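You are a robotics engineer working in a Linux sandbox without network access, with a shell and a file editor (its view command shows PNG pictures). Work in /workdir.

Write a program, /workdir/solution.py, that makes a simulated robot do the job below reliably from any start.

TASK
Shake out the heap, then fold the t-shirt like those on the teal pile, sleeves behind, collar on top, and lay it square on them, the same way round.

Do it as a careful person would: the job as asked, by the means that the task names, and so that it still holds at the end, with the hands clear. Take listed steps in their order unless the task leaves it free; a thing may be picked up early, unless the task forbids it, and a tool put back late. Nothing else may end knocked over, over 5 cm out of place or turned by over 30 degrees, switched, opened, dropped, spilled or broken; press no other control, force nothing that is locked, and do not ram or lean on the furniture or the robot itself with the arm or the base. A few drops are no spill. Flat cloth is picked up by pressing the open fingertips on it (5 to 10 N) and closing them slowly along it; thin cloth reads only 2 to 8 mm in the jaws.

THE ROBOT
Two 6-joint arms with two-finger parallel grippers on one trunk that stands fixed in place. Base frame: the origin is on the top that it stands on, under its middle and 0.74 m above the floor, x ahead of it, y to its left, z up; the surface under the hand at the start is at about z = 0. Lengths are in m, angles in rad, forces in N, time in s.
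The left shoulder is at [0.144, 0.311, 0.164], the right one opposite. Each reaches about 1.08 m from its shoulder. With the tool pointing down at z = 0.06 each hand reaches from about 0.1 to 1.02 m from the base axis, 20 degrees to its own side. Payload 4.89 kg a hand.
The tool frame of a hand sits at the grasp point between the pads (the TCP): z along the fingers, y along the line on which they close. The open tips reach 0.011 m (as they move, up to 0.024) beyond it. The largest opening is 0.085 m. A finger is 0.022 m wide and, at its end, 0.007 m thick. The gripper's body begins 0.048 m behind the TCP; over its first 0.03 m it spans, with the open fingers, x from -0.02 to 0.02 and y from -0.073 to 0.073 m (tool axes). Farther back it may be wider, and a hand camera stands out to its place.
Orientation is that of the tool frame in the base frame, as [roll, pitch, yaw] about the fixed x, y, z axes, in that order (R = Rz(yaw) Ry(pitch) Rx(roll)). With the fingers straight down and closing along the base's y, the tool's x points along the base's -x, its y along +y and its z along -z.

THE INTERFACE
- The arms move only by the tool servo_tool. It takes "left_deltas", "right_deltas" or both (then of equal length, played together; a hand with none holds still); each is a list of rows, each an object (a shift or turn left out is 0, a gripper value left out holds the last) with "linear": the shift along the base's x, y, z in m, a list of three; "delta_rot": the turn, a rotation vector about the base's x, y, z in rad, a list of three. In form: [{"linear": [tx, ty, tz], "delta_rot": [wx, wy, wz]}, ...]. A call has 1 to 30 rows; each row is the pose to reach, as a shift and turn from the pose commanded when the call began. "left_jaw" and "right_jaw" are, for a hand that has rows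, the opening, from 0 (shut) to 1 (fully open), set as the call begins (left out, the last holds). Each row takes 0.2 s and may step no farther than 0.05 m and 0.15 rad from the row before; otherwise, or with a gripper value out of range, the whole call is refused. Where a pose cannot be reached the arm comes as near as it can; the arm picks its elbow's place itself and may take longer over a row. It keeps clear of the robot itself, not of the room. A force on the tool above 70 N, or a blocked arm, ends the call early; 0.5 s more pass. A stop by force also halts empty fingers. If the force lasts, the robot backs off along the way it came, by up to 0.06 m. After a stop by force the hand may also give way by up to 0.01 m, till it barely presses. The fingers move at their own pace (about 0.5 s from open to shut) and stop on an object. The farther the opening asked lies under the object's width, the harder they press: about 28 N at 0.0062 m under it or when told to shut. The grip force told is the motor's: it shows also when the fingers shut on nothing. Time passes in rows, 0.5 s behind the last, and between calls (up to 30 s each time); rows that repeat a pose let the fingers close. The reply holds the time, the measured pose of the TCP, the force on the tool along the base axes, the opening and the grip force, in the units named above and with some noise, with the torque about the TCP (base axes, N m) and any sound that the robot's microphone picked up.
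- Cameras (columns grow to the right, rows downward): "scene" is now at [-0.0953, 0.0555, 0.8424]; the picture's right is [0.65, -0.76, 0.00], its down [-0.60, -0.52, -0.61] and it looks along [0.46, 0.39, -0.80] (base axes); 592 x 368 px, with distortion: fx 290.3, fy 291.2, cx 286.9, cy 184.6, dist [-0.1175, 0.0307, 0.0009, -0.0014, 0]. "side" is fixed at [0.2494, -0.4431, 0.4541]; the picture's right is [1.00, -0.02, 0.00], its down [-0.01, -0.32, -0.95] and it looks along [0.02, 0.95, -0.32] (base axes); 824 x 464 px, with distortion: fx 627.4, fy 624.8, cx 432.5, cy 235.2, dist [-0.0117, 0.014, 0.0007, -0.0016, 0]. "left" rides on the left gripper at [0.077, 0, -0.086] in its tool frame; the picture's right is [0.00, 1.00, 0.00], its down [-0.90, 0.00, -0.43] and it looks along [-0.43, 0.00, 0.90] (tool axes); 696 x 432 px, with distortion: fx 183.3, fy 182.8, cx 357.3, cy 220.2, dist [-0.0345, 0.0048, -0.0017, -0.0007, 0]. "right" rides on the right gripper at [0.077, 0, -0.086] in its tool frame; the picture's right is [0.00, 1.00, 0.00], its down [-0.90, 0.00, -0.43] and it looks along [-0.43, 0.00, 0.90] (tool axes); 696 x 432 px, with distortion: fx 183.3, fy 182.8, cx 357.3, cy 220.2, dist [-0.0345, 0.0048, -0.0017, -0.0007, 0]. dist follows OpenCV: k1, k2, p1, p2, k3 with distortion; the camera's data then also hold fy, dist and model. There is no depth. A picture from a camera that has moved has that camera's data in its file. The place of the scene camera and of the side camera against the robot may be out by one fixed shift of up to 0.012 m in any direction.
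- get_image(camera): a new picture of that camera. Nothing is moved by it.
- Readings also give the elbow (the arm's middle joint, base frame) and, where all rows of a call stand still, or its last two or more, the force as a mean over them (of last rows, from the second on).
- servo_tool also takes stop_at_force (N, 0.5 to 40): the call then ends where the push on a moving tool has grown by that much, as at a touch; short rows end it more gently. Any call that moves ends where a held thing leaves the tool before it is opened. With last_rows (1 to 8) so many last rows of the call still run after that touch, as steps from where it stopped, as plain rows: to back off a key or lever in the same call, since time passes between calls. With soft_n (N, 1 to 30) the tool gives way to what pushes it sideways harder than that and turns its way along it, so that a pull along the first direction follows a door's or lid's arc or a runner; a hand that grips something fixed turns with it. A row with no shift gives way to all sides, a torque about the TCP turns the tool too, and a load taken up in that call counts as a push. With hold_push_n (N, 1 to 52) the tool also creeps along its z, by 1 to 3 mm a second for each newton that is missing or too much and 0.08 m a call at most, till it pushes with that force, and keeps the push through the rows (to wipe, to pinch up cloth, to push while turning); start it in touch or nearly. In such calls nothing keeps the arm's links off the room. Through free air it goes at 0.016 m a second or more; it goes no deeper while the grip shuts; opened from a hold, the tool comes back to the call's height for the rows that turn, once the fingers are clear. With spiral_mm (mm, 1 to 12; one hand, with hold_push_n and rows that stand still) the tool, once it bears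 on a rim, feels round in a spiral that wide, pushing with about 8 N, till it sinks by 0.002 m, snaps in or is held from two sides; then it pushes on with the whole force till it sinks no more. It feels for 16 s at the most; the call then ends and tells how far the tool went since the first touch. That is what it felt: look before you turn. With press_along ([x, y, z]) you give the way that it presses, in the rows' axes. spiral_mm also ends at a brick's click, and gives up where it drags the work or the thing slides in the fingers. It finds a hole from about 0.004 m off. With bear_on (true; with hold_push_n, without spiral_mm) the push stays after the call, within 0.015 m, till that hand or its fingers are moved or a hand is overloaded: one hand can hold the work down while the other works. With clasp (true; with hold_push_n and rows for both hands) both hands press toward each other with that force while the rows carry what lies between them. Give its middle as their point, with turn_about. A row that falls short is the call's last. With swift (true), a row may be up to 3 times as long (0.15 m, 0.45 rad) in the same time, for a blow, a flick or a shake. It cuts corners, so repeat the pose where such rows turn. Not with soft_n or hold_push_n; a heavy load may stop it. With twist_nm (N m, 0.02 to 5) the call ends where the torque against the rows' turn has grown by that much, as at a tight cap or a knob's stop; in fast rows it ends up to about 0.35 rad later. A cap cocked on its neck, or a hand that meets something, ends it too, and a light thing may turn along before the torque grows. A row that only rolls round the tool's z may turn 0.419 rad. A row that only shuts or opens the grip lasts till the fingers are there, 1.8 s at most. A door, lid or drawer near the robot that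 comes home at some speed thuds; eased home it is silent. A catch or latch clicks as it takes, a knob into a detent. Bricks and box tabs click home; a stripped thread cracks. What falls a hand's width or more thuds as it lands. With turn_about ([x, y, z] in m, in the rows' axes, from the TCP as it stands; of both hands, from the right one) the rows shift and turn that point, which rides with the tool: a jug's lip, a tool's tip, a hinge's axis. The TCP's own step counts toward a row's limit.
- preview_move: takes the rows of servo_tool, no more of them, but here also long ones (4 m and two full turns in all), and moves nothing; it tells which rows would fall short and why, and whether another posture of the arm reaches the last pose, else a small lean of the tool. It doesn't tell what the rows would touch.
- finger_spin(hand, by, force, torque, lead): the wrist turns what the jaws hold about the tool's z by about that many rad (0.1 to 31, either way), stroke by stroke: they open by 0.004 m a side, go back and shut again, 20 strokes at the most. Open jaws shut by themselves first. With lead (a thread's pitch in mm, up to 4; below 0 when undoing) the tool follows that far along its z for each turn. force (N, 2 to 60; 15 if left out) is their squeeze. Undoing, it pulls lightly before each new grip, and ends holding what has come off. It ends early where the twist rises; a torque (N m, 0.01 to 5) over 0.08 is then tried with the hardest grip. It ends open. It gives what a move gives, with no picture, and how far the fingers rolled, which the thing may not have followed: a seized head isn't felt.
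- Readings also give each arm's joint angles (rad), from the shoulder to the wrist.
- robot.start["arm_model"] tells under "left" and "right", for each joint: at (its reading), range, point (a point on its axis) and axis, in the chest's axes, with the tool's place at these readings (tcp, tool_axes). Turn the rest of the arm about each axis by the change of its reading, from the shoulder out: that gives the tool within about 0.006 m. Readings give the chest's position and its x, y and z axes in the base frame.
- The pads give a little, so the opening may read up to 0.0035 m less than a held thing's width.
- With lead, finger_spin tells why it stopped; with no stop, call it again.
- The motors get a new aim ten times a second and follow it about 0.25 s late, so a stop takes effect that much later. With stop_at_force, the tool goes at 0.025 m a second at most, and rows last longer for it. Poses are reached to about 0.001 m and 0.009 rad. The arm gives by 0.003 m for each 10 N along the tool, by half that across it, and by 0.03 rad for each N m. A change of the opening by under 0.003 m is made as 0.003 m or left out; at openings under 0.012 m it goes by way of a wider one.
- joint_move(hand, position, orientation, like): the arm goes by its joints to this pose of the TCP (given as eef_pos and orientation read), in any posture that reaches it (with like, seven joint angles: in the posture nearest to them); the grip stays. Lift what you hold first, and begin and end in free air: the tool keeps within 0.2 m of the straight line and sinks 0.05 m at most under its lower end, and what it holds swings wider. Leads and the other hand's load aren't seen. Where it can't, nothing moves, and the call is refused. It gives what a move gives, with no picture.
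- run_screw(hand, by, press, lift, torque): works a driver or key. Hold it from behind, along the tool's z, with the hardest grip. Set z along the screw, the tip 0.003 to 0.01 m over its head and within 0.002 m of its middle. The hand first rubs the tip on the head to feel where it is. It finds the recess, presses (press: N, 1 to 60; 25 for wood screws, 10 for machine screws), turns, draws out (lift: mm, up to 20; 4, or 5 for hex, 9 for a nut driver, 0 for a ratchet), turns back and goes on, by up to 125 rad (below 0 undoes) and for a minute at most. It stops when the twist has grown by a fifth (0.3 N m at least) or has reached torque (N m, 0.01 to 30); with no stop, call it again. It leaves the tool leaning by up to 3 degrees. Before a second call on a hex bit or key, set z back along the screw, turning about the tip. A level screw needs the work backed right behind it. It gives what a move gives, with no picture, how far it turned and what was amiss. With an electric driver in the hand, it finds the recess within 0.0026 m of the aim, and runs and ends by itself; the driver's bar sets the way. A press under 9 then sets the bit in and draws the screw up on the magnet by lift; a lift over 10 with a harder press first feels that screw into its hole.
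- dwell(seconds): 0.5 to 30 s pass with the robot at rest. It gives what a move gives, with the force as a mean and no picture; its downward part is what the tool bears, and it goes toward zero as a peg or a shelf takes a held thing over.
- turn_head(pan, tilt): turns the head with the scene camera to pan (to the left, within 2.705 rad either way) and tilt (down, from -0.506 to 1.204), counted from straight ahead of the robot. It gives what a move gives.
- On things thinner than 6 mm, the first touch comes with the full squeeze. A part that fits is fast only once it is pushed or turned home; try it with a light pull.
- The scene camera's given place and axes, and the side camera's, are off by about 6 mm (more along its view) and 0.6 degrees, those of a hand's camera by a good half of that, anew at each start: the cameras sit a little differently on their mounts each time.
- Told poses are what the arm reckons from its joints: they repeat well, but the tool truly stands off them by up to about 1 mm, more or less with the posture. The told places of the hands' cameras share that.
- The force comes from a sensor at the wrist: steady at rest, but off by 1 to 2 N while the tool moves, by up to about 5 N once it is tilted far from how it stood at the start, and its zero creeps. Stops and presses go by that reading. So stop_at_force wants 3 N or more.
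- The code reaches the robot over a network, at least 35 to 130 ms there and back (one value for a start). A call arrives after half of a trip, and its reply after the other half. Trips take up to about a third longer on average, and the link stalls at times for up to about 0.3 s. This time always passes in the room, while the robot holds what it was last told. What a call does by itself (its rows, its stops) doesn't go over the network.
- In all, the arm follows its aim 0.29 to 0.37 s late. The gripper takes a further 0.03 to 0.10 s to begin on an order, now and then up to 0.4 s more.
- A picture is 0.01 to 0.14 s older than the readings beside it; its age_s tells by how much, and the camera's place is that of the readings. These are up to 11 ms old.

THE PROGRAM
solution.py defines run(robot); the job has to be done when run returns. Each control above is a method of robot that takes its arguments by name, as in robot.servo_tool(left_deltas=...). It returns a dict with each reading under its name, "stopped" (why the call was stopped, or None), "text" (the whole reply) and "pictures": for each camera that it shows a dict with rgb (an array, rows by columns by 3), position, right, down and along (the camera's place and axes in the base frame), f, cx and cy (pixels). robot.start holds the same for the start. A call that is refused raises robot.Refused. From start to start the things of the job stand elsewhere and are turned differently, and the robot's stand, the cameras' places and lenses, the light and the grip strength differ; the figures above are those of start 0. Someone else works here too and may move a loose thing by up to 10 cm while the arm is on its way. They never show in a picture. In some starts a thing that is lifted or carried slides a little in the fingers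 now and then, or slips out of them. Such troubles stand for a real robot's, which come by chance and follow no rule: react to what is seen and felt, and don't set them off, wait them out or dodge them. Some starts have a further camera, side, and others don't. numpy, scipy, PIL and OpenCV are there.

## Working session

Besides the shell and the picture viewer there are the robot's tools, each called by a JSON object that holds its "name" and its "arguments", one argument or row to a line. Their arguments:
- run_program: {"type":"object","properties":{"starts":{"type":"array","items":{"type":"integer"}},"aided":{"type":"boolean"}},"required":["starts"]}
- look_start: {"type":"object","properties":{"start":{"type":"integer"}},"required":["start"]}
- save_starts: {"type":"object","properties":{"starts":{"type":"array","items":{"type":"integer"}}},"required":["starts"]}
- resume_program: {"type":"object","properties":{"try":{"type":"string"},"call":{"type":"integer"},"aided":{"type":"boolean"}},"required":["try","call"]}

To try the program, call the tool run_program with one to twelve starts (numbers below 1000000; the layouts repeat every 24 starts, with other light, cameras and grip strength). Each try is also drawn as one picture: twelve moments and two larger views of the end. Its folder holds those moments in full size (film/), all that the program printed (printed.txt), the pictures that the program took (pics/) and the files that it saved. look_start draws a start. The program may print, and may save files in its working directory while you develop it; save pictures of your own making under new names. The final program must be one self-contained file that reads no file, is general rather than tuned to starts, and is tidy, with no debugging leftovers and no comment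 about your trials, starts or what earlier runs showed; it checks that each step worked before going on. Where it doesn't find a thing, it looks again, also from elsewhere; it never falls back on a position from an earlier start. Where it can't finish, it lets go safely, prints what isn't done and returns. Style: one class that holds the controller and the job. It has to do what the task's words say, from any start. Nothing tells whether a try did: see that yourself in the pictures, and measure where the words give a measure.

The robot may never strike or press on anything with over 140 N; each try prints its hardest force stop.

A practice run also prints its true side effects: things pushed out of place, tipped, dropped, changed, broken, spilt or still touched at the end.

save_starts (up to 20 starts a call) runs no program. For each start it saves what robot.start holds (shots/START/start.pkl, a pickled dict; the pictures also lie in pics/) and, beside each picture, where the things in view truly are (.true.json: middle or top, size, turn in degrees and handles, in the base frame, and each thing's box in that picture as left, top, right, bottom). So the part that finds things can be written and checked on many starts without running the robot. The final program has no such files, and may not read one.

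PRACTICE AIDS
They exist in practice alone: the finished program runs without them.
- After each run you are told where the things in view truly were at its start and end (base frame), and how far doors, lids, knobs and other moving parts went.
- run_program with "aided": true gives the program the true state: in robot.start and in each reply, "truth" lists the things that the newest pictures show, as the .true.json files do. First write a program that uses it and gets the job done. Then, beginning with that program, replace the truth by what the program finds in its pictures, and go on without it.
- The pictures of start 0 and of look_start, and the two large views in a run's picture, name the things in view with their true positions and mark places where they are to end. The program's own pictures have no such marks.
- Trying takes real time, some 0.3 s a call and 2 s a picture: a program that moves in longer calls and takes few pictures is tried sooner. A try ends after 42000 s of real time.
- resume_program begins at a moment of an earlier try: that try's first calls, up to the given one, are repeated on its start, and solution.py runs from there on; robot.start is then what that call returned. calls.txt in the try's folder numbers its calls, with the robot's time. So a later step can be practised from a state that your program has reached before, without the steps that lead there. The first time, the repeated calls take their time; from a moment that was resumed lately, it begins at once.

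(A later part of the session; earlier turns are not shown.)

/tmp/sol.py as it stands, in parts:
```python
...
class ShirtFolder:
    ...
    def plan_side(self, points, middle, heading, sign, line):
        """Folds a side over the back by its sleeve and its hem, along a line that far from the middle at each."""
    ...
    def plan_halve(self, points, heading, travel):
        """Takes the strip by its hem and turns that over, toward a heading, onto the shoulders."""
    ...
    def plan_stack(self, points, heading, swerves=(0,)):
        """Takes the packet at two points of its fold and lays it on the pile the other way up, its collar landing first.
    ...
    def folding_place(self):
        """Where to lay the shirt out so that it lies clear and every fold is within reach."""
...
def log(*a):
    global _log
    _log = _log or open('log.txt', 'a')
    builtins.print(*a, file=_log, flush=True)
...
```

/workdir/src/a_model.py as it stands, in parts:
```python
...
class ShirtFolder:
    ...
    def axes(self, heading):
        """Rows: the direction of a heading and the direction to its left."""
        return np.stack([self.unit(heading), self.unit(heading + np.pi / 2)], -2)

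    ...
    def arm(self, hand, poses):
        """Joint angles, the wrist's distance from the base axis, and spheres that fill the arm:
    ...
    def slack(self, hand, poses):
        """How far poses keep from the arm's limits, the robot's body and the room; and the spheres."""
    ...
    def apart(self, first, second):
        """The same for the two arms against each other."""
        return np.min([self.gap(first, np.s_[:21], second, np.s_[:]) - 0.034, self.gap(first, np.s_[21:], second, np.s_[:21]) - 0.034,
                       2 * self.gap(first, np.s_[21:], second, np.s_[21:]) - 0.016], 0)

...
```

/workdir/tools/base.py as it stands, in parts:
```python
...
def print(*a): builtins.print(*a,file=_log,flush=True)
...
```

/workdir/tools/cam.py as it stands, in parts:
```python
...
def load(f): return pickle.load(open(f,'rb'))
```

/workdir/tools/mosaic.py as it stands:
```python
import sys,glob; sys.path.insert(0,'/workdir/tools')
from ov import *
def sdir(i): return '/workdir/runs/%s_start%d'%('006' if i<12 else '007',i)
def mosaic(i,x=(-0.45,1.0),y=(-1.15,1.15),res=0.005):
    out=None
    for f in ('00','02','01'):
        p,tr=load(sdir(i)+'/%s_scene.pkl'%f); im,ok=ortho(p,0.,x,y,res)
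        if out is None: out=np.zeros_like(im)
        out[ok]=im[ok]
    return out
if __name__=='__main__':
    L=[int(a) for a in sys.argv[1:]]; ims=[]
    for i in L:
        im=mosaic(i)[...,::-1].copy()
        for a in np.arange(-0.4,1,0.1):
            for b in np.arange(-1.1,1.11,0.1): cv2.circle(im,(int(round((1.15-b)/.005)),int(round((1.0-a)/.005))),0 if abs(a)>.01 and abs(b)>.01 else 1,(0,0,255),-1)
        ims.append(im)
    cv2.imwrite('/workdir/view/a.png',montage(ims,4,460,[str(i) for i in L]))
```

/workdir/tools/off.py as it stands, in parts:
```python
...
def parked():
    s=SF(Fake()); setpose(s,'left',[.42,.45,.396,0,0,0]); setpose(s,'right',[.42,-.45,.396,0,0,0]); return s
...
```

```bash
cd /workdir && cat > tools/dev_place.py <<'E'
import re,glob,numpy as np,sys
np.set_printoptions(precision=3,suppress=True,linewidth=200)
rows=[]
for run in sys.argv[1:]:
  for f in sorted(glob.glob(f'/workdir/runs/{run}_start*/log.txt')):
    t=open(f).read(); n=int(re.search(r'start(\d+)',f).group(1))
    m=re.search(r'PLACE \[([^\]]*)\] (\S+)',t)
    c=np.array(m.group(1).split(),float); h=float(m.group(2)); ax=np.array([[np.cos(h),np.sin(h)],[-np.sin(h),np.cos(h)]])
    b=re.search(r'BOX halve \[([^\]]*)\] (\S+)',t)
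    if not b: continue
    fl=re.findall(r'FLAT \(array\(\[([^\]]*)\]\), np.float64\(([^)]*)\)',t[:b.start()])[-1]
    fc=np.array(fl[0].split(','),float)
    bc=np.array(b.group(1).split(),float)
    s=re.search(r'BOX stack \[([^\]]*)\] (\S+)',t[t.rfind('STEP stack'):]) if 'STEP stack' in t else None
    costs=[(k,float(v)) for k,v in re.findall(r'PLAN (fold_side|halve|stack) cost (\S+)',t)]
    d=(fc-c)@ax.T; e=(bc-c)@ax.T; dh=(float(fl[1])-h+np.pi)%(2*np.pi)-np.pi
    rows.append([*d,dh,*e])
    print(run,n,'L%2d'%(n%24),c,'%.2f'%h,'flat',d,'%.2f'%dh,'strip',e,[v for k,v in costs])
rows=np.array(rows); print(rows.mean(0),rows.std(0),rows.min(0),rows.max(0))
E
tools/py tools/dev_place.py 038 040 041 042; cat tools/mock.py; cat tools/off.py
```

```text
038 1081 L 1 [0.36 0.08] -1.31 flat [ 0.006 -0.005] 0.03 strip [ 0.013 -0.002] [0.1, 0.0, 2.6, 3.7]
038 1082 L 2 [0.38 0.  ] -1.05 flat [0.004 0.   ] -0.01 strip [0.016 0.006] [0.1, 0.0, 1.2, 4.0]
038 1084 L 4 [ 0.42 -0.02] -1.31 flat [0.006 0.005] -0.01 strip [ 0.018 -0.003] [0.1, 0.1, 1.3, 4.6]
038 1085 L 5 [ 0.49 -0.28] -1.57 flat [ 0.012 -0.001] 0.03 strip [0.022 0.003] [0.2, 0.1, 6.4, 3.5]
038 1087 L 7 [0.32 0.04] -1.35 flat [ 0.005 -0.007] 0.03 strip [ 0.015 -0.008] [0.1, 0.5, 2.0, 4.9]
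038 1089 L 9 [ 0.3  -0.22] 2.62 flat [0.018 0.006] -0.01 strip [ 0.021 -0.011] [6.4, 0.9, 3.8, 9.9]
038 1091 L11 [0.38 0.04] -1.05 flat [ 0.008 -0.007] 0.02 strip [ 0.014 -0.007] [0.1, 0.0, 1.3, 3.3]
038 1092 L12 [0.42 0.06] 1.18 flat [ 0.001 -0.003] -0.01 strip [0.011 0.   ] [0.0, 0.1, 1.3, 16.3]
038 1093 L13 [ 0.32 -0.13] 2.62 flat [0.011 0.002] 0.05 strip [0.028 0.003] [3.4, 0.5, 2.2, 2.6]
038 1094 L14 [0.34 0.08] -1.18 flat [ 0.011 -0.002] 0.03 strip [ 0.023 -0.002] [0.1, 0.5, 1.6, 3.7]
038 1095 L15 [ 0.5  -0.29] -1.66 flat [0.017 0.002] 0.01 strip [ 0.029 -0.002] [0.3, 0.3, 7.1, 2.2]
038 1102 L22 [ 0.32 -0.13] 2.62 flat [-0.002 -0.007] 0.03 strip [ 0.01  -0.003] [2.3, 0.4, 2.2, 2.6]
040 1146 L18 [0.34 0.08] -1.18 flat [ 0.002 -0.002] 0.01 strip [0.012 0.008] [0.3, 0.1, 2.0, 2.9]
041 1152 L 0 [0.34 0.08] -1.18 flat [ 0.004 -0.002] 0.01 strip [ 0.014 -0.003] [0.1, 0.1, 1.9, 5.6]
041 1153 L 1 [0.34 0.08] -1.18 flat [ 0.007 -0.004] 0.03 strip [ 0.016 -0.003] [0.1, 0.1, 1.6, 4.3]
041 1155 L 3 [ 0.32 -0.15] 2.58 flat [ 0.013 -0.002] 0.03 strip [ 0.026 -0.   ] [3.5, 0.4, 2.8, 3.3]
041 1156 L 4 [ 0.4  -0.02] -1.18 flat [0.016 0.024] -0.10 strip [0.024 0.029] [0.1, 0.1, 0.1, 1.3, 4.8]
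041 1158 L 6 [0.34 0.1 ] 1.05 flat [-0.     0.002] -0.02 strip [0.009 0.006] [1.0, 0.2, 1.4, 5.2]
041 1160 L 8 [0.36 0.  ] -1.05 flat [0.002 0.002] -0.02 strip [ 0.015 -0.003] [0.7, 0.1, 1.4, 3.7]
041 1161 L 9 [ 0.35 -0.24] -1.27 flat [0.015 0.001] -0.01 strip [0.023 0.002] [0.2, 2.2, 11.2, 5.4]
041 1162 L10 [0.4  0.04] 1.05 flat [ 0.002 -0.002] 0.00 strip [ 0.015 -0.003] [0.0, 0.1, 1.2, 3.4]
041 1166 L14 [0.36 0.02] -1.31 flat [ 0.018 -0.006] 0.04 strip [ 0.028 -0.002] [0.1, 0.1, 1.0, 3.9]
041 1169 L17 [0.36 0.02] -0.92 flat [ 0.022 -0.008] 0.04 strip [ 0.034 -0.006] [0.1, 0.2, 1.3, 4.3]
041 1171 L19 [0.34 0.08] -1.31 flat [ 0.009 -0.013] 0.04 strip [ 0.016 -0.01 ] [0.1, 0.0, 2.7, 4.2]
041 1172 L20 [ 0.42 -0.04] -1.18 flat [ 0.001 -0.003] 0.04 strip [ 0.016 -0.006] [0.1, 0.0, 1.2, 2.9]
042 1154 L 2 [0.36 0.08] -1.18 flat [ 0.033 -0.016] 0.09 strip [ 0.046 -0.012] [0.1, 0.0, 1.4, 4.3]
042 1157 L 5 [ 0.5  -0.28] -1.62 flat [ 0.021 -0.002] 0.02 strip [ 0.034 -0.007] [0.2, 0.1, 6.8, 3.3]
042 1159 L 7 [0.32 0.07] -1.26 flat [ 0.011 -0.01 ] 0.04 strip [ 0.023 -0.011] [0.1, 0.5, 1.9, 4.5]
042 1163 L11 [0.4  0.02] -1.18 flat [ 0.003 -0.002] 0.01 strip [ 0.017 -0.004] [0.1, 0.0, 1.3, 3.8]
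042 1164 L12 [0.39 0.02] -1.13 flat [ 0.002 -0.003] 0.00 strip [ 0.012 -0.002] [0.1, 0.0, 1.2, 8.9]
042 1165 L13 [ 0.32 -0.13] 2.62 flat [ 0.014 -0.004] 0.03 strip [ 0.024 -0.002] [2.9, 0.5, 2.8, 3.0]
042 1167 L15 [ 0.5 -0.3] -1.57 flat [ 0.036 -0.007] 0.03 strip [ 0.049 -0.008] [0.4, 0.8, 30.5, 31.1]
042 1168 L16 [ 0.31 -0.14] 2.62 flat [-0.    -0.004] 0.01 strip [ 0.015 -0.   ] [3.2, 0.4, 3.1, 3.1]
042 1170 L18 [0.36 0.08] -1.31 flat [ 0.01  -0.003] 0.03 strip [ 0.021 -0.003] [0.1, 0.1, 2.2, 3.5]
042 1173 L21 [ 0.3  -0.15] 2.75 flat [ 0.002 -0.002] 0.01 strip [ 0.015 -0.004] [1.3, 0.3, 4.0, 4.9]
042 1174 L22 [ 0.33 -0.14] 2.58 flat [ 0.    -0.002] 0.01 strip [ 0.008 -0.005] [2.1, 0.4, 2.4, 2.7]
042 1175 L23 [ 0.35 -0.22] -1.18 flat [ 0.035 -0.021] 0.12 strip [0.041 0.003] [0.8, 15.3, 5.8, 6.5]
[ 0.01  -0.003  0.018  0.021 -0.002] [0.01  0.007 0.034 0.01  0.007] [-0.002 -0.021 -0.1    0.008 -0.012] [0.036 0.024 0.115 0.049 0.029]
"""kinematic mock: no cloth physics; the shirt's outline is scripted by stage"""
from off import *
import os
src=''.join(open(f).read() for f in sorted(glob.glob('/workdir/src/*.py'))); G={}; exec(compile(src,'solution','exec'),G); open('/tmp/sol.py','w').write(src)
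L=pickle.load(open('/workdir/tools/layouts.pkl','rb'))
class Mock:
    class Refused(Exception): pass
    def __init__(m,i):
        m.i=i; m.start=pickle.load(open('/workdir/shots/%d/start.pkl'%i,'rb')); m.s=s=SF(m); s.state=dict(m.start); s.table=L[i]['table']; s.pile=L[i]['pile']; m.worst={}; m.n=0; m.rel=[]; rg=np.random.default_rng(i); m.err={h:rg.normal(size=6)*[.0035,.0035,.005,.006,.006,.006] for h in ('left','right')}; G['log']('TRUE',{k:1000*v for k,v in m.err.items()},L[i]['pile']['centre'],L[i]['pile']['heading'])
        c=L[i]['cuffs']; a=s.angle(c[1]-c[0]); m.poly=c.mean(0)+np.array([(-.125,.012),(-.08,-.05),(-.04,-.09),(.04,-.09),(.085,-.04),(.126,0),(.085,.04),(.04,.09),(-.04,.09),(-.07,.05)])@s.axes(a); m.print=None
    def reply(m): return dict(m.s.state,stopped=None)
    def turn_head(m,pan,tilt): m.s.state['head pan, tilt']=[pan,tilt]; m.s.state['t']+=1.3; return m.reply()
    def dwell(m,seconds): m.s.state['t']+=seconds; return m.reply()
    def servo_tool(m,**k):
        s=m.s; P={}; n=0
        for h in ('left','right'):
            rows=k.get(h+'_deltas')
            if rows is None: continue
            assert 0<len(rows)<=30 and n in(0,len(rows)); n=len(rows)
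            p0,R0=s.frame(s.pose(h)); pl,Rl=p0,R0; P[h]=[]; f=3 if k.get('swift') else 1
            for r in rows:
                p=p0+r.get('linear',[0,0,0]); R=Rotation.from_rotvec(r.get('delta_rot',[0,0,0])).as_matrix()@R0
                assert np.linalg.norm(p-pl)<=0.05*f and Rotation.from_matrix(R@Rl.T).magnitude()<=0.15*f,(p-pl,Rotation.from_matrix(R@Rl.T).magnitude())
                pl,Rl=p,R; s.state[h+'_eef_pos']=p.tolist(); s.state[h+'_orientation']=Rotation.from_matrix(R).as_euler('xyz').tolist(); q=s.pose(h); setpose(s,h,q); P[h].append(q)
            if h+'_jaw' in k:
                was=s.state[h+'_grip_width']; s.state[h+'_grip_width']=max(0.085*k[h+'_jaw'],0.004)
                if was<0.005 and k[h+'_jaw']>0: m.rel.append(P[h][0][:2])
                if k[h+'_jaw']==0: m.got=np.array([s.pose(x)[:2] for x in ('left','right')])
        sp={}
        for h in ('left','right'):
            sl,sp[h]=s.slack(h,np.array(P.get(h,[s.pose(h)]*n))); key=(m.job.step,'free' if k.get('swift') else 'work'); m.worst[key]=min(m.worst.get(key,1),sl.min())
            if sl.min()<-0.008: G['log']('NEG',h,np.round(sl,3),P.get(h,[0]*n)[sl.argmin()])
        ap=s.apart(sp['left'],sp['right']); m.worst[key]=min(m.worst[key],ap.min())
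        if ap.min()<-0.008: G['log']('NEG apart',np.round(ap,3))
        if m.job.paths: m.job.lastpaths=m.job.paths
        span=np.linalg.norm((s.pose('left')-s.pose('right'))[:2]); pull=3*(span>(0.39 if m.n==0 else 0.125 if m.n==6 else 0.235))*s.unit(s.angle(s.pose('left')-s.pose('right')))
        s.state['left_ft_force']=np.r_[-pull,0].round(1).tolist(); s.state['right_ft_force']=np.r_[pull,0].round(1).tolist()
        if m.rel: m.released(np.array(m.rel)); m.rel=[]
        s.state['t']=round(s.state['t']+0.2*n+0.6+(0.6 if 'hold_push_n' in k else 0),1); return m.reply()
    def released(m,p):
        s=m.s; m.n+=1; c=p.mean(0); a=s.angle(p[0]-p[-1])-np.pi/2; sym=lambda h:np.vstack([h,np.array(h)[::-1]*[1,-1]])
        if m.n==1: a=m.job.shirt[1]+np.pi
        if m.n==1: m.poly=c+sym([(-.31,.157),(-.07,.157),(-.05,.22),(.015,.25)])@s.axes(a); m.print=c-0.05*s.unit(a)
        if m.n==2: a=a+np.pi*(np.cos(a-m.job.place[1])<0); m.c,m.a=c-0.17*s.unit(a),a; m.half=np.array([(0.22,0.157),(-0.04,0.157),(-0.03,0.215),(-0.11,0.26),(-0.21,0.058),(-0.22,0.05),(-0.212,0)]); m.poly=m.c+sym(m.half)@s.axes(a); m.print=None
        strip=np.array([(.22,.08),(-.2,.08),(-.21,.058),(-.22,.05),(-.212,0)])
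        if m.n==3:
            sg=np.sign((m.got.mean(0)-m.c)@s.axes(m.a)[1]); m.poly=m.c+np.vstack([strip,m.half[::-1]*[1,-1]])*[1,sg]@s.axes(m.a)
        if m.n==4: m.poly=m.c+sym(strip)@s.axes(m.a)
        if m.n==5:
            sg=np.sign((c-m.c)@s.unit(m.a)); m.poly=m.c+sym([(.245,0),(.25,.05),(.225,.085),(.025,.085)])@s.axes(m.a)*sg; m.print=m.c+0.1*s.unit(m.a)*sg
        if m.n==6: m.poly=None
        if m.n>=7:
            P=m.job.lastpaths; a=s.angle((P['left'][-3]+P['right'][-3]-P['left'][-7]-P['right'][-7])[:2]); m.poly=c+sym([(-.4,.11),(-.1,.12),(-.05,.15),(.025,.08)])@s.axes(a); m.print=None
    def get_image(m,camera):
        s=m.s
        if camera in('scene','side'):
            k=int(round(s.state['head pan, tilt'][0]/0.9))+1; return {'pictures':{camera:load(sdir(m.i)+'/%02d_scene.pkl'%k)[0]}}
        l=s.lens(camera); P,R=s.frame(s.pose(camera)); p=dict(l,position=P+R@l['position'],**{k:R@l[k] for k in('right','down','along')})
        im=np.full(l['rgb'].shape,150,'u1'); told=p; p=s.remount(p,m.err[camera])
        def draw(poly,z,col):
            poly=np.vstack([np.linspace(a,b,12) for a,b in zip(poly,np.roll(poly,-1,0))]); u,v,ok=s.project(p,np.c_[poly,np.full(len(poly),z)])
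            if ok.sum()>2: cv2.fillPoly(im,[np.round(np.c_[u,v][ok]*16).astype('i4')],col,cv2.LINE_AA,4)
        star=np.array([(0.045 if k%2 else 0.025)*s.unit(k*np.pi/6) for k in range(12)])
        if m.poly is not None: draw(m.poly,0.004,(45,110,100))
        if m.poly is not None and m.print is not None: draw(m.print+star,0.004,(160,160,160))
        q=s.pile; draw(q['centre']+q['size']/2*np.array([(1,1),(1,-1),(-1,-1),(-1,1)])@s.axes(q['heading']),0.038,(45,110,100)); [draw(q['centre']+(o+k*star)@s.axes(q['heading']),0.038,(160,160,160)) for o,k in (((-.03,0),1),((-.085,.05),.5),((-.085,-.05),.5),((-.01,.06),.25),((-.01,-.06),.25))]
        told['rgb']=im; return {'pictures':{camera:told}}
if __name__=='__main__':
    for i in map(int,sys.argv[1:]):
        d='/tmp/mock_start%d'%i; os.system('rm -rf %s; mkdir %s'%(d,d)); os.chdir(d); G['_log']=None; G['variant'](i); G['LIMIT'].clear(); t=time.time()
        m=Mock(i); m.job=G['Dev'](m); m.job.extra=False; m.job.do_job()
        print(i,'t',m.s.state['t'],'cpu %.0f'%(time.time()-t),'released',m.n,{k:round(float(v),3) for k,v in m.worst.items() if v<-0.002},flush=True)
import sys,glob,pickle,time; sys.path.insert(0,'/workdir/tools')
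import numpy as np, cv2
from mosaic import sdir, load, mosaic, montage
np.set_printoptions(precision=3,suppress=True,linewidth=200)
NS={}; exec(compile(''.join(open(f).read() for f in sorted(glob.glob('/workdir/src/[a-y]_*.py'))),'sol','exec'),NS); SF=NS['ShirtFolder']
from scipy.spatial.transform import Rotation
def setpose(s,h,pose):
    pose=np.array(pose,float); P,R=s.frame(pose); q,_=s.arm(h,pose)
    s.state[h+'_eef_pos']=P.tolist(); s.state[h+'_orientation']=Rotation.from_matrix(R).as_euler('xyz').tolist()
    s.state[h+'_joint angles']=[float(q['q1']),0,0,0,0,0,float(q['q6'])]
class Fake:
    def __init__(s): s.start={}; s.next=None
    def get_image(s,camera): return {'pictures':{camera:s.next}}
def parked():
    s=SF(Fake()); setpose(s,'left',[.42,.45,.396,0,0,0]); setpose(s,'right',[.42,-.45,.396,0,0,0]); return s
def pic(s,f,cam): s.robot.next=load(f)[0]; return s.picture(cam)
def survey(s,i): return [pic(s,sdir(i)+'/%s.pkl'%f,f[3:]) for f in ('00_scene','01_scene','02_scene','03_left','04_right')]
```

```bash
cd /workdir && cat tools/places.py; cat > tools/margin.py <<'E'
"""chosen place per layout, and least slack of the folds when the shirt lies off it"""
from off import *
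L=pickle.load(open('/workdir/tools/layouts.pkl','rb'))
both=np.array([[1,1],[1,-1]])
def worst(s,paths,k=np.s_[:]):
    return min(min(s.slack(h,p[k])[0].min() for h,p in paths.items()), s.apart(*[s.arm(h,paths[h][k])[1] for h in ('left','right')]).min())
def folds(s,c,h):
    ax=s.axes(h); hems,cuffs=(c+np.array(p)*both@ax for p in ((0.198,0.138),(-0.1,0.225)))
    sh=c+np.array((0.211,0.058))*both@ax; st=c+np.array((0.024,0.058))*both@ax
    return [*(s.plan_side(np.array([cuffs[k],hems[k]]),c,h,1-2*k,np.array([0.104,0.092])) for k in (0,1)),s.plan_halve(sh,h+np.pi,0.336),s.plan_stack(st,h+np.pi)]
if __name__=='__main__':
  for i in map(int,sys.argv[1:]):
    s=parked(); s.table=L[i]['table']; s.pile=L[i]['pile']; t=time.time(); c,h=s.folding_place(); out='L%d %s %.2f cpu %.0f'%(i,c,h,time.time()-t)
    for d in ((0,0,0),(0.012,-0.003,0.02),(0.036,-0.007,0.03),(0.035,-0.02,0.11),(0.016,0.024,-0.1)):
        P=folds(s,c+np.array(d[:2])@s.axes(h),h+d[2]); out+='\n     %s  '%(np.array(d),)+' | '.join('%5.1f %6.3f'%(p[0],worst(s,p[1])) for p in P)
    print(out,flush=True)
E
export OMP_NUM_THREADS=1 OPENBLAS_NUM_THREADS=1
(tools/py tools/margin.py 5 9 3 13 12 0 > /tmp/m1.txt &  tools/py tools/margin.py 15 23 21 16 22 6 > /tmp/m2.txt; wait); cat /tmp/m1.txt /tmp/m2.txt; grep -h "BOX stack\|BOX halve\|PLAN   " runs/042_start1157/log.txt | tail -12
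```

```text
"""places.py layouts: candidates of the folding place with their costs by part"""
from off import *
L=pickle.load(open('/workdir/tools/layouts.pkl','rb')); ims=[];lab=[]
for i in map(int,sys.argv[1:]):
    s=parked(); s.table=L[i]['table']; s.pile=L[i]['pile']; rec=[]; parts=[]
    for n in ('plan_hem','plan_side','plan_halve','plan_stack'):
        def w(*a,f=getattr(s,n)):
            r=f(*a); parts.append(round(float(r[0]),1)); return r
        setattr(s,n,w)
    bp=s.best_place
    def b(rough,exact,good):
        def e(c,h):
            parts.clear(); r=exact(c,h); ro=rough(c[None,None],np.array([h]))[0]; rec.append((round(float(r+ro),1),round(float(ro),1),c.round(2).tolist(),round(float(h),2),list(parts))); return r
        return bp(rough,e,good)
    s.best_place=b; t=time.time(); c,h=s.folding_place(); print(i,'pile',s.pile['centre'],'%.2f'%s.pile['heading'],'cpu %.0f'%(time.time()-t),len(rec))
    for r in sorted(rec)[:8]: print('  ',r)
    im=np.full((450,700,3),255,'u1'); px=lambda P:np.round(np.c_[350-400*P[:,1],360-400*P[:,0]]).astype('i4')
    for n,o,wl in s.table: cv2.polylines(im,[px(n*o+np.outer([-2,2],[-n[1],n[0]]))],0,(0,0,0),3 if wl else 1)
    for at,r in NS['FOOTINGS']: cv2.circle(im,tuple(map(int,px(np.array([at]))[0])),int(400*r),(90,90,90),-1)
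    P=s.pile; cv2.polylines(im,[px(P['centre']+P['size']/2*np.array([(1,1),(1.3,0),(1,-1),(-1,-1),(-1,1)])@s.axes(P['heading']))],1,(130,130,0),2)
    pat=NS['PATTERN']-[0.22,0]; pat=np.vstack([pat,pat[::-1]*[1,-1]]); cv2.polylines(im,[px(c+pat@s.axes(h))],1,(0,0,255),2); cv2.polylines(im,[px(L[i]['cuffs'])],0,(255,0,0),2)
    ims.append(im); lab.append(str(i))
cv2.imwrite('/workdir/view/a.png',montage(ims,2,700,lab))
L5 [ 0.49 -0.29] -1.62 cpu 68
     [0 0 0]    0.4  0.016 |   0.4  0.011 |   6.4  0.004 |   4.0  0.012
     [ 0.012 -0.003  0.02 ]    0.3  0.017 |   0.5  0.014 |   9.2  0.002 |   4.2  0.012
     [ 0.036 -0.007  0.03 ]    0.4  0.025 |   1.0  0.012 |  16.2 -0.007 |   4.2  0.012
     [ 0.035 -0.02   0.11 ]    0.2  0.016 |   2.0  0.007 |  24.1 -0.018 |   4.4  0.012
     [ 0.016  0.024 -0.1  ]    1.2  0.026 |   0.4  0.012 |   6.4  0.004 |   4.0  0.012
L9 [ 0.34 -0.22] -1.32 cpu 66
     [0 0 0]    0.6  0.013 |   2.6  0.008 |   5.6  0.012 |   6.4  0.014
     [ 0.012 -0.003  0.02 ]    0.5  0.016 |   2.5  0.010 |   5.8  0.011 |   7.0  0.012
     [ 0.036 -0.007  0.03 ]    0.5  0.017 |   2.9  0.007 |  11.7  0.004 |   7.3  0.008
     [ 0.035 -0.02   0.11 ]    0.8  0.022 |   2.9  0.004 |   6.3  0.010 |   8.1  0.001
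     [ 0.016  0.024 -0.1  ]    0.3  0.016 |   2.0  0.011 |  13.3 -0.007 |   5.9  0.013
L3 [ 0.31 -0.14] 2.61 cpu 63
     [0 0 0]    3.0  0.002 |   0.4  0.017 |   2.8  0.007 |   3.8  0.006
     [ 0.012 -0.003  0.02 ]    3.2  0.006 |   0.4  0.011 |   2.9  0.001 |   3.8  0.005
     [ 0.036 -0.007  0.03 ]    4.8  0.001 |   0.6  0.019 |   5.7  0.006 |   4.1  0.003
     [ 0.035 -0.02   0.11 ]    4.8  0.001 |   6.6 -0.007 |   2.9  0.002 |   3.6  0.009
     [ 0.016  0.024 -0.1  ]    7.3  0.000 |   0.6  0.009 |   3.4  0.001 |   4.3  0.006
L13 [ 0.32 -0.15] 2.62 cpu 58
     [0 0 0]    3.7  0.001 |   0.4  0.026 |   2.9  0.007 |   4.0  0.006
     [ 0.012 -0.003  0.02 ]    3.6  0.003 |   0.3  0.017 |   3.0  0.006 |   4.1  0.006
     [ 0.036 -0.007  0.03 ]    6.9 -0.000 |   0.6  0.016 |   3.2  0.004 |   4.5  0.006
     [ 0.035 -0.02   0.11 ]    4.1  0.000 |   6.0 -0.005 |   3.3  0.007 |   4.0  0.009
     [ 0.016  0.024 -0.1  ]    3.4  0.001 |   0.6  0.010 |   3.2  0.004 |   4.7  0.006
L12 [0.42 0.06] 1.18 cpu 13
     [0 0 0]    0.0  0.026 |   0.1  0.027 |   1.3  0.009 |   4.1  0.007
     [ 0.012 -0.003  0.02 ]    0.0  0.026 |   0.1  0.025 |   1.4  0.009 |   4.1  0.007
     [ 0.036 -0.007  0.03 ]    0.0  0.028 |   0.5  0.024 |   1.5  0.009 |   4.1  0.007
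     [ 0.035 -0.02   0.11 ]    0.0  0.026 |   1.1  0.018 |   1.6  0.020 |   4.2  0.007
     [ 0.016  0.024 -0.1  ]    0.0  0.025 |   0.1  0.039 |   1.3  0.010 |   4.0  0.007
L0 [0.34 0.08] -1.31 cpu 29
     [0 0 0]    0.2  0.013 |   0.0  0.022 |   3.0  0.015 |   4.7  0.007
     [ 0.012 -0.003  0.02 ]    0.1  0.021 |   0.1  0.021 |   2.7  0.015 |   4.6  0.007
     [ 0.036 -0.007  0.03 ]    0.1  0.034 |   0.4  0.007 |   1.8  0.014 |   4.6  0.007
     [ 0.035 -0.02   0.11 ]    0.1  0.039 |   1.2  0.011 |   1.6  0.015 |   4.5  0.007
     [ 0.016  0.024 -0.1  ]    0.3  0.015 |   0.1  0.030 |   2.4  0.003 |   4.8  0.007
L15 [ 0.5  -0.29] -1.57 cpu 60
     [0 0 0]    0.3  0.021 |   0.2  0.015 |   6.4  0.007 |   3.4  0.007
     [ 0.012 -0.003  0.02 ]    0.3  0.022 |   0.4  0.016 |   6.8  0.004 |   3.5  0.007
     [ 0.036 -0.007  0.03 ]    0.4  0.012 |   1.1  0.007 |  24.4 -0.019 |   3.8  0.007
     [ 0.035 -0.02   0.11 ]    0.1  0.019 |   2.3  0.003 |  33.5 -0.031 |   4.0  0.006
     [ 0.016  0.024 -0.1  ]    1.2  0.003 |   0.3  0.017 |   6.3  0.011 |   3.4  0.007
L23 [ 0.35 -0.24] -1.27 cpu 70
     [0 0 0]    0.4  0.024 |   2.3  0.003 |   6.0  0.010 |   5.5  0.004
     [ 0.012 -0.003  0.02 ]    0.4  0.020 |   2.4  0.010 |   6.2  0.003 |   5.8  0.004
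     [ 0.036 -0.007  0.03 ]    0.8  0.032 |   3.3  0.005 |  20.4 -0.003 |   9.7 -0.000
     [ 0.035 -0.02   0.11 ]    0.9  0.021 |   4.2  0.005 |   7.4  0.001 |  10.9 -0.000
     [ 0.016  0.024 -0.1  ]    0.4  0.027 |   1.8  0.017 |  11.9  0.004 |   4.9  0.004
L21 [ 0.31 -0.16] 2.75 cpu 68
     [0 0 0]   10.5 -0.003 |   0.5  0.019 |   3.7  0.004 |   4.7  0.006
     [ 0.012 -0.003  0.02 ]    9.9 -0.001 |   0.4  0.022 |   3.6  0.005 |   5.0  0.006
     [ 0.036 -0.007  0.03 ]   15.8 -0.002 |   4.5 -0.001 |   6.1  0.008 |   5.3  0.006
     [ 0.035 -0.02   0.11 ]    1.5  0.009 |  15.0 -0.028 |   6.4  0.001 |   5.2  0.006
     [ 0.016  0.024 -0.1  ]    5.1  0.001 |   0.6  0.016 |   3.9  0.009 |  12.3 -0.008
L16 [ 0.32 -0.16] 2.75 cpu 58
     [0 0 0]   16.4 -0.015 |   0.3  0.018 |   3.8  0.009 |   4.2  0.006
     [ 0.012 -0.003  0.02 ]   14.2 -0.011 |   0.5  0.014 |   3.7  0.009 |   4.4  0.006
     [ 0.036 -0.007  0.03 ]   14.5 -0.002 |   8.4 -0.011 |   6.5  0.004 |   4.8  0.006
     [ 0.035 -0.02   0.11 ]    1.6  0.005 |  18.3 -0.036 |   6.5  0.008 |   4.4  0.006
     [ 0.016  0.024 -0.1  ]    6.2  0.000 |   0.5  0.021 |   4.2  0.009 |  11.7 -0.008
L22 [ 0.34 -0.15] 2.62 cpu 52
     [0 0 0]    3.3  0.008 |   0.3  0.018 |   3.0  0.003 |   3.4  0.009
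     [ 0.012 -0.003  0.02 ]    3.3  0.003 |   0.4  0.014 |   3.0  0.006 |   3.5  0.009
     [ 0.036 -0.007  0.03 ]    2.8  0.003 |   0.4  0.015 |   3.3  0.003 |   3.6  0.009
     [ 0.035 -0.02   0.11 ]   11.1 -0.002 |   6.4 -0.007 |   3.4  0.005 |   3.5  0.009
     [ 0.016  0.024 -0.1  ]    2.6  0.004 |   0.4  0.021 |   3.2  0.006 |   4.1  0.006
L6 [0.34 0.08] -1.31 cpu 28
     [0 0 0]    0.2  0.013 |   0.0  0.022 |   3.0  0.015 |   4.7  0.004
     [ 0.012 -0.003  0.02 ]    0.1  0.021 |   0.1  0.021 |   2.7  0.015 |   4.6  0.004
     [ 0.036 -0.007  0.03 ]    0.1  0.034 |   0.4  0.007 |   1.8  0.014 |   4.6  0.004
     [ 0.035 -0.02   0.11 ]    0.1  0.039 |   1.2  0.011 |   1.6  0.015 |   4.5  0.004
     [ 0.016  0.024 -0.1  ]    0.4  0.018 |   0.1  0.030 |   2.4  0.003 |   4.8  0.004
PLAN   left slack 0.012 [ 0.448 -0.175 -0.002 -0.196  0.012  0.059] [ 0.356 -0.444  0.012 -0.045  0.003  0.48 ] spin 9 leans 0.06 0.48
PLAN   right slack 0.040 [ 0.712 -0.227 -0.002 -0.196  0.012  0.059] [ 0.629 -0.456  0.012 -0.045  0.003  0.06 ] spin 9 leans 0.06 0.06
PLAN   left slack 0.016 [ 0.692 -0.199 -0.001 -1.597  0.063  0.123] [ 0.529 -0.195  0.015 -1.597 -0.54   0.014] spin 0 leans 0.14 0.54
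PLAN   right slack 0.039 [ 0.625 -0.501 -0.002 -1.597  0.06  -0.002] [ 0.549 -0.499  0.015 -1.597 -0.54   0.014] spin 0 leans 0.06 0.54
PLAN   left slack 0.042 [ 0.351 -0.166 -0.002 -1.597 -0.06   0.002] [ 0.468 -0.169  0.015 -1.597  0.54  -0.014] spin 0 leans 0.06 0.54
PLAN   right slack 0.026 [ 0.381 -0.504 -0.002 -1.597 -0.06   0.002] [ 0.443 -0.506  0.015 -1.597  0.54  -0.014] spin 0 leans 0.06 0.54
BOX halve [ 0.491 -0.314] -1.602 [0.439 0.172]
PLAN   left slack 0.015 [ 0.424 -0.509  0.003 -0.531 -0.421  0.271] [ 0.434 -0.178  0.03  -0.531 -0.215  0.448] spin 0 leans 0.50 0.50
PLAN   right slack 0.061 [ 0.546 -0.513 -0.001 -0.031  0.123 -0.064] [ 0.556 -0.182  0.03  -0.031  0.434  0.44 ] spin 0 leans 0.14 0.62
BOX stack [ 0.489 -0.228] -1.587 [0.216 0.178]
PLAN   left slack 0.028 [ 0.423 -0.314  0.003 -0.016 -0.252 -0.146] [ 0.341  0.113  0.076 -0.96  -0.42   0.211] spin -54 leans 0.29 0.47
PLAN   right slack 0.029 [ 0.551 -0.316  0.005 -0.016  0.373 -0.156] [ 0.414  0.009  0.076 -0.96   0.019 -0.227] spin -54 leans 0.40 0.23
```

```bash
cd /workdir && for f in runs/03[4-9]_start*/log.txt runs/04*_start*/log.txt; do awk -v f=$(echo $f | cut -d/ -f2) '/^PLAN [a-z]/{p=$0} /^PLAN   .*slack -/{ if ($4+0 < -0.003) print f, p, $2, $4} /^FAIL/{print "      ", f, $0}' $f; done | cut -c1-170 | head -90
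```

```text
       034_start1068 FAIL check 214.7 the shirt sticks out over the pile
       034_start1068 FAIL check 218.5 the shirt sticks out over the pile
       038_start1084 FAIL square_up 262.7 the left hand fell short of its goal
       038_start1084 FAIL square_up 269.4 the left hand fell short of its goal
       039_start1104 FAIL shake_out 99.8 injected
       039_start1104 FAIL spread_out 99.8 injected
       039_start1104 FAIL fold_side 99.8 injected
       039_start1104 FAIL shake_out 331.2 a move was stopped: stopped in row 1 (right hand): the held thing left the tool; the commanded pose is now the measured one
       039_start1104 FAIL spread_out 331.2 a move was stopped: stopped in row 1 (right hand): the held thing left the tool; the commanded pose is now the measured one
       039_start1104 FAIL fold_side 331.2 a move was stopped: stopped in row 1 (right hand): the held thing left the tool; the commanded pose is now the measured one
       039_start1107 FAIL shake_out 97.9 injected
       039_start1107 FAIL spread_out 97.9 injected
       039_start1107 FAIL fold_side 97.9 injected
       039_start1107 FAIL spread_out 133.1 the shirt was not found
       039_start1107 FAIL fold_side 133.1 the shirt was not found
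       039_start1107 FAIL spread_out 169.7 the shirt was not found
       039_start1107 FAIL fold_side 169.7 the shirt was not found
       039_start1107 FAIL spread_out 203.4 the shirt was not found
       039_start1107 FAIL fold_side 203.4 the shirt was not found
       039_start1107 FAIL spread_out 236.7 the shirt was not found
       039_start1107 FAIL fold_side 236.7 the shirt was not found
       039_start1107 FAIL spread_out 271.1 the shirt was not found
       039_start1107 FAIL fold_side 271.1 the shirt was not found
       039_start1107 FAIL spread_out 306.2 the shirt was not found
       039_start1107 FAIL fold_side 306.2 the shirt was not found
       039_start1107 FAIL spread_out 342.1 the shirt was not found
       039_start1107 FAIL fold_side 342.1 the shirt was not found
       039_start1110 FAIL shake_out 87.6 injected
       039_start1110 FAIL spread_out 87.6 injected
       039_start1110 FAIL fold_side 87.6 injected
       039_start1110 FAIL shake_out 162.1 a move was stopped: stopped in row 5 (right hand): the held thing left the tool; the commanded pose is now the measured one
       039_start1110 FAIL spread_out 162.1 a move was stopped: stopped in row 5 (right hand): the held thing left the tool; the commanded pose is now the measured one
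       039_start1110 FAIL fold_side 162.1 a move was stopped: stopped in row 5 (right hand): the held thing left the tool; the commanded pose is now the measured one
       039_start1110 FAIL shake_out 277.6 a move was stopped: stopped in row 12 (left hand): the held thing left the tool; the commanded pose is now the measured one
       039_start1110 FAIL spread_out 277.6 a move was stopped: stopped in row 12 (left hand): the held thing left the tool; the commanded pose is now the measured one
       039_start1110 FAIL fold_side 277.6 a move was stopped: stopped in row 12 (left hand): the held thing left the tool; the commanded pose is now the measured one
       039_start1112 FAIL turn_over 122.0 injected
       039_start1112 FAIL spread_out 122.0 injected
       039_start1112 FAIL fold_side 122.0 injected
       039_start1113 FAIL turn_over 131.9 injected
       039_start1113 FAIL spread_out 131.9 injected
       039_start1113 FAIL fold_side 131.9 injected
       039_start1113 FAIL shake_out 370.4 the hands found no way to their goals
       039_start1113 FAIL spread_out 370.4 the hands found no way to their goals
       039_start1113 FAIL fold_side 370.4 the hands found no way to their goals
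       039_start1113 FAIL shake_out 407.7 the left hand fell short of its goal
       039_start1113 FAIL spread_out 407.7 the left hand fell short of its goal
       039_start1113 FAIL fold_side 407.7 the left hand fell short of its goal
       039_start1113 FAIL shake_out 446.0 the left hand fell short of its goal
       039_start1113 FAIL spread_out 446.0 the left hand fell short of its goal
       039_start1113 FAIL fold_side 446.0 the left hand fell short of its goal
       039_start1113 FAIL shake_out 485.5 the left hand fell short of its goal
       039_start1113 FAIL spread_out 485.5 the left hand fell short of its goal
       039_start1113 FAIL fold_side 485.5 the left hand fell short of its goal
       039_start1113 FAIL shake_out 525.2 the left hand fell short of its goal
       039_start1113 FAIL spread_out 525.2 the left hand fell short of its goal
       039_start1113 FAIL fold_side 525.2 the left hand fell short of its goal
       039_start1114 FAIL fold_side 144.3 injected
       039_start1117 FAIL fold_side 180.3 injected
       039_start1120 FAIL halve 211.9 injected
       039_start1121 FAIL stack 221.8 injected
       039_start1121 FAIL stack 230.3 the shirt is not folded to size
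       039_start1122 FAIL injected
       039_start1122 FAIL injected
       039_start1125 FAIL stack 230.1 injected
       039_start1125 FAIL stack 272.9 the shirt was not found
039_start1125 PLAN shake_out cost 10.7 apart 0.174 left -0.016
       039_start1125 FAIL fold_side 615.8 the first side is not folded in
       039_start1125 FAIL fold_side 620.9 the first side is not folded in
       039_start1127 FAIL turn_over 213.8 the left hand fell short of its goal
       039_start1127 FAIL spread_out 213.8 the left hand fell short of its goal
       039_start1127 FAIL fold_side 213.8 the left hand fell short of its goal
       040_start1128 FAIL shake_out 87.5 a move was stopped: stopped in row 1 (right hand): the held thing left the tool; the commanded pose is now the measured one
       040_start1128 FAIL spread_out 87.5 a move was stopped: stopped in row 1 (right hand): the held thing left the tool; the commanded pose is now the measured one
       040_start1128 FAIL fold_side 87.5 a move was stopped: stopped in row 1 (right hand): the held thing left the tool; the commanded pose is now the measured one
       040_start1133 FAIL shake_out 100.2 injected
       040_start1133 FAIL spread_out 100.2 injected
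       040_start1133 FAIL fold_side 100.2 injected
040_start1133 PLAN shake_out cost 6.0 apart 0.016 left -0.005
       040_start1136 FAIL turn_over 119.0 injected
       040_start1136 FAIL spread_out 119.0 injected
       040_start1136 FAIL fold_side 119.0 injected
       040_start1137 FAIL turn_over 135.4 injected
       040_start1137 FAIL spread_out 135.4 injected
       040_start1137 FAIL fold_side 135.4 injected
       040_start1144 FAIL shake_out 99.1 the left hand fell short of its goal
       040_start1144 FAIL spread_out 99.1 the left hand fell short of its goal
       040_start1144 FAIL fold_side 99.1 the left hand fell short of its goal
       040_start1145 FAIL shake_out 83.5 injected
       040_start1145 FAIL spread_out 83.5 injected
```

```bash
cd /workdir && cat > tools/pts.py <<'E'
import re,glob,numpy as np,sys
np.set_printoptions(precision=3,suppress=True,linewidth=200)
R=[]
for run in sys.argv[1:]:
  for f in sorted(glob.glob(f'/workdir/runs/{run}_start*/log.txt')):
    t=open(f).read()
    if 'FAIL' in t or 'PLAN stack' not in t: continue
    fl=re.findall(r'FLAT \(array\(\[([^\]]*)\]\), np.float64\(([^)]*)\)',t)[-1]; c=np.array(fl[0].split(','),float); h=float(fl[1]); ax=np.array([[np.cos(h),np.sin(h)],[-np.sin(h),np.cos(h)]])
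    row=[]
    for m in re.finditer(r'PLAN (fold_side|halve|stack) cost.*\n.*?\[([^\]]*)\] \[([^\]]*)\].*\n.*?\[([^\]]*)\] \[([^\]]*)\]',t):
        P=np.array([(np.array(m.group(k).split(),float)[:2]-c)@ax.T for k in (2,3,4,5)]).reshape(2,4)
        P=P[np.argsort(P[:,0] if m.group(1)=='fold_side' else P[:,1])]; row.append(P)
    R.append(row)
R=np.array(R); print(len(R)); print(R.mean(0).reshape(4,8)); print(R.std(0).reshape(4,8))
E
tools/py tools/pts.py 038 041 042
```

```text
33
[[-0.099  0.202 -0.099  0.022  0.197  0.137  0.197  0.056]
 [-0.099 -0.193 -0.099  0.003  0.203 -0.112  0.203 -0.033]
 [ 0.209 -0.058 -0.125 -0.059  0.209  0.06  -0.126  0.059]
 [ 0.01  -0.062 -0.024 -0.311  0.011  0.062 -0.066 -0.242]]
[[0.014 0.017 0.014 0.017 0.003 0.003 0.003 0.003]
 [0.015 0.02  0.015 0.019 0.004 0.005 0.004 0.009]
 [0.004 0.007 0.005 0.007 0.003 0.006 0.006 0.006]
 [0.006 0.007 0.23  0.224 0.004 0.005 0.15  0.209]]
```

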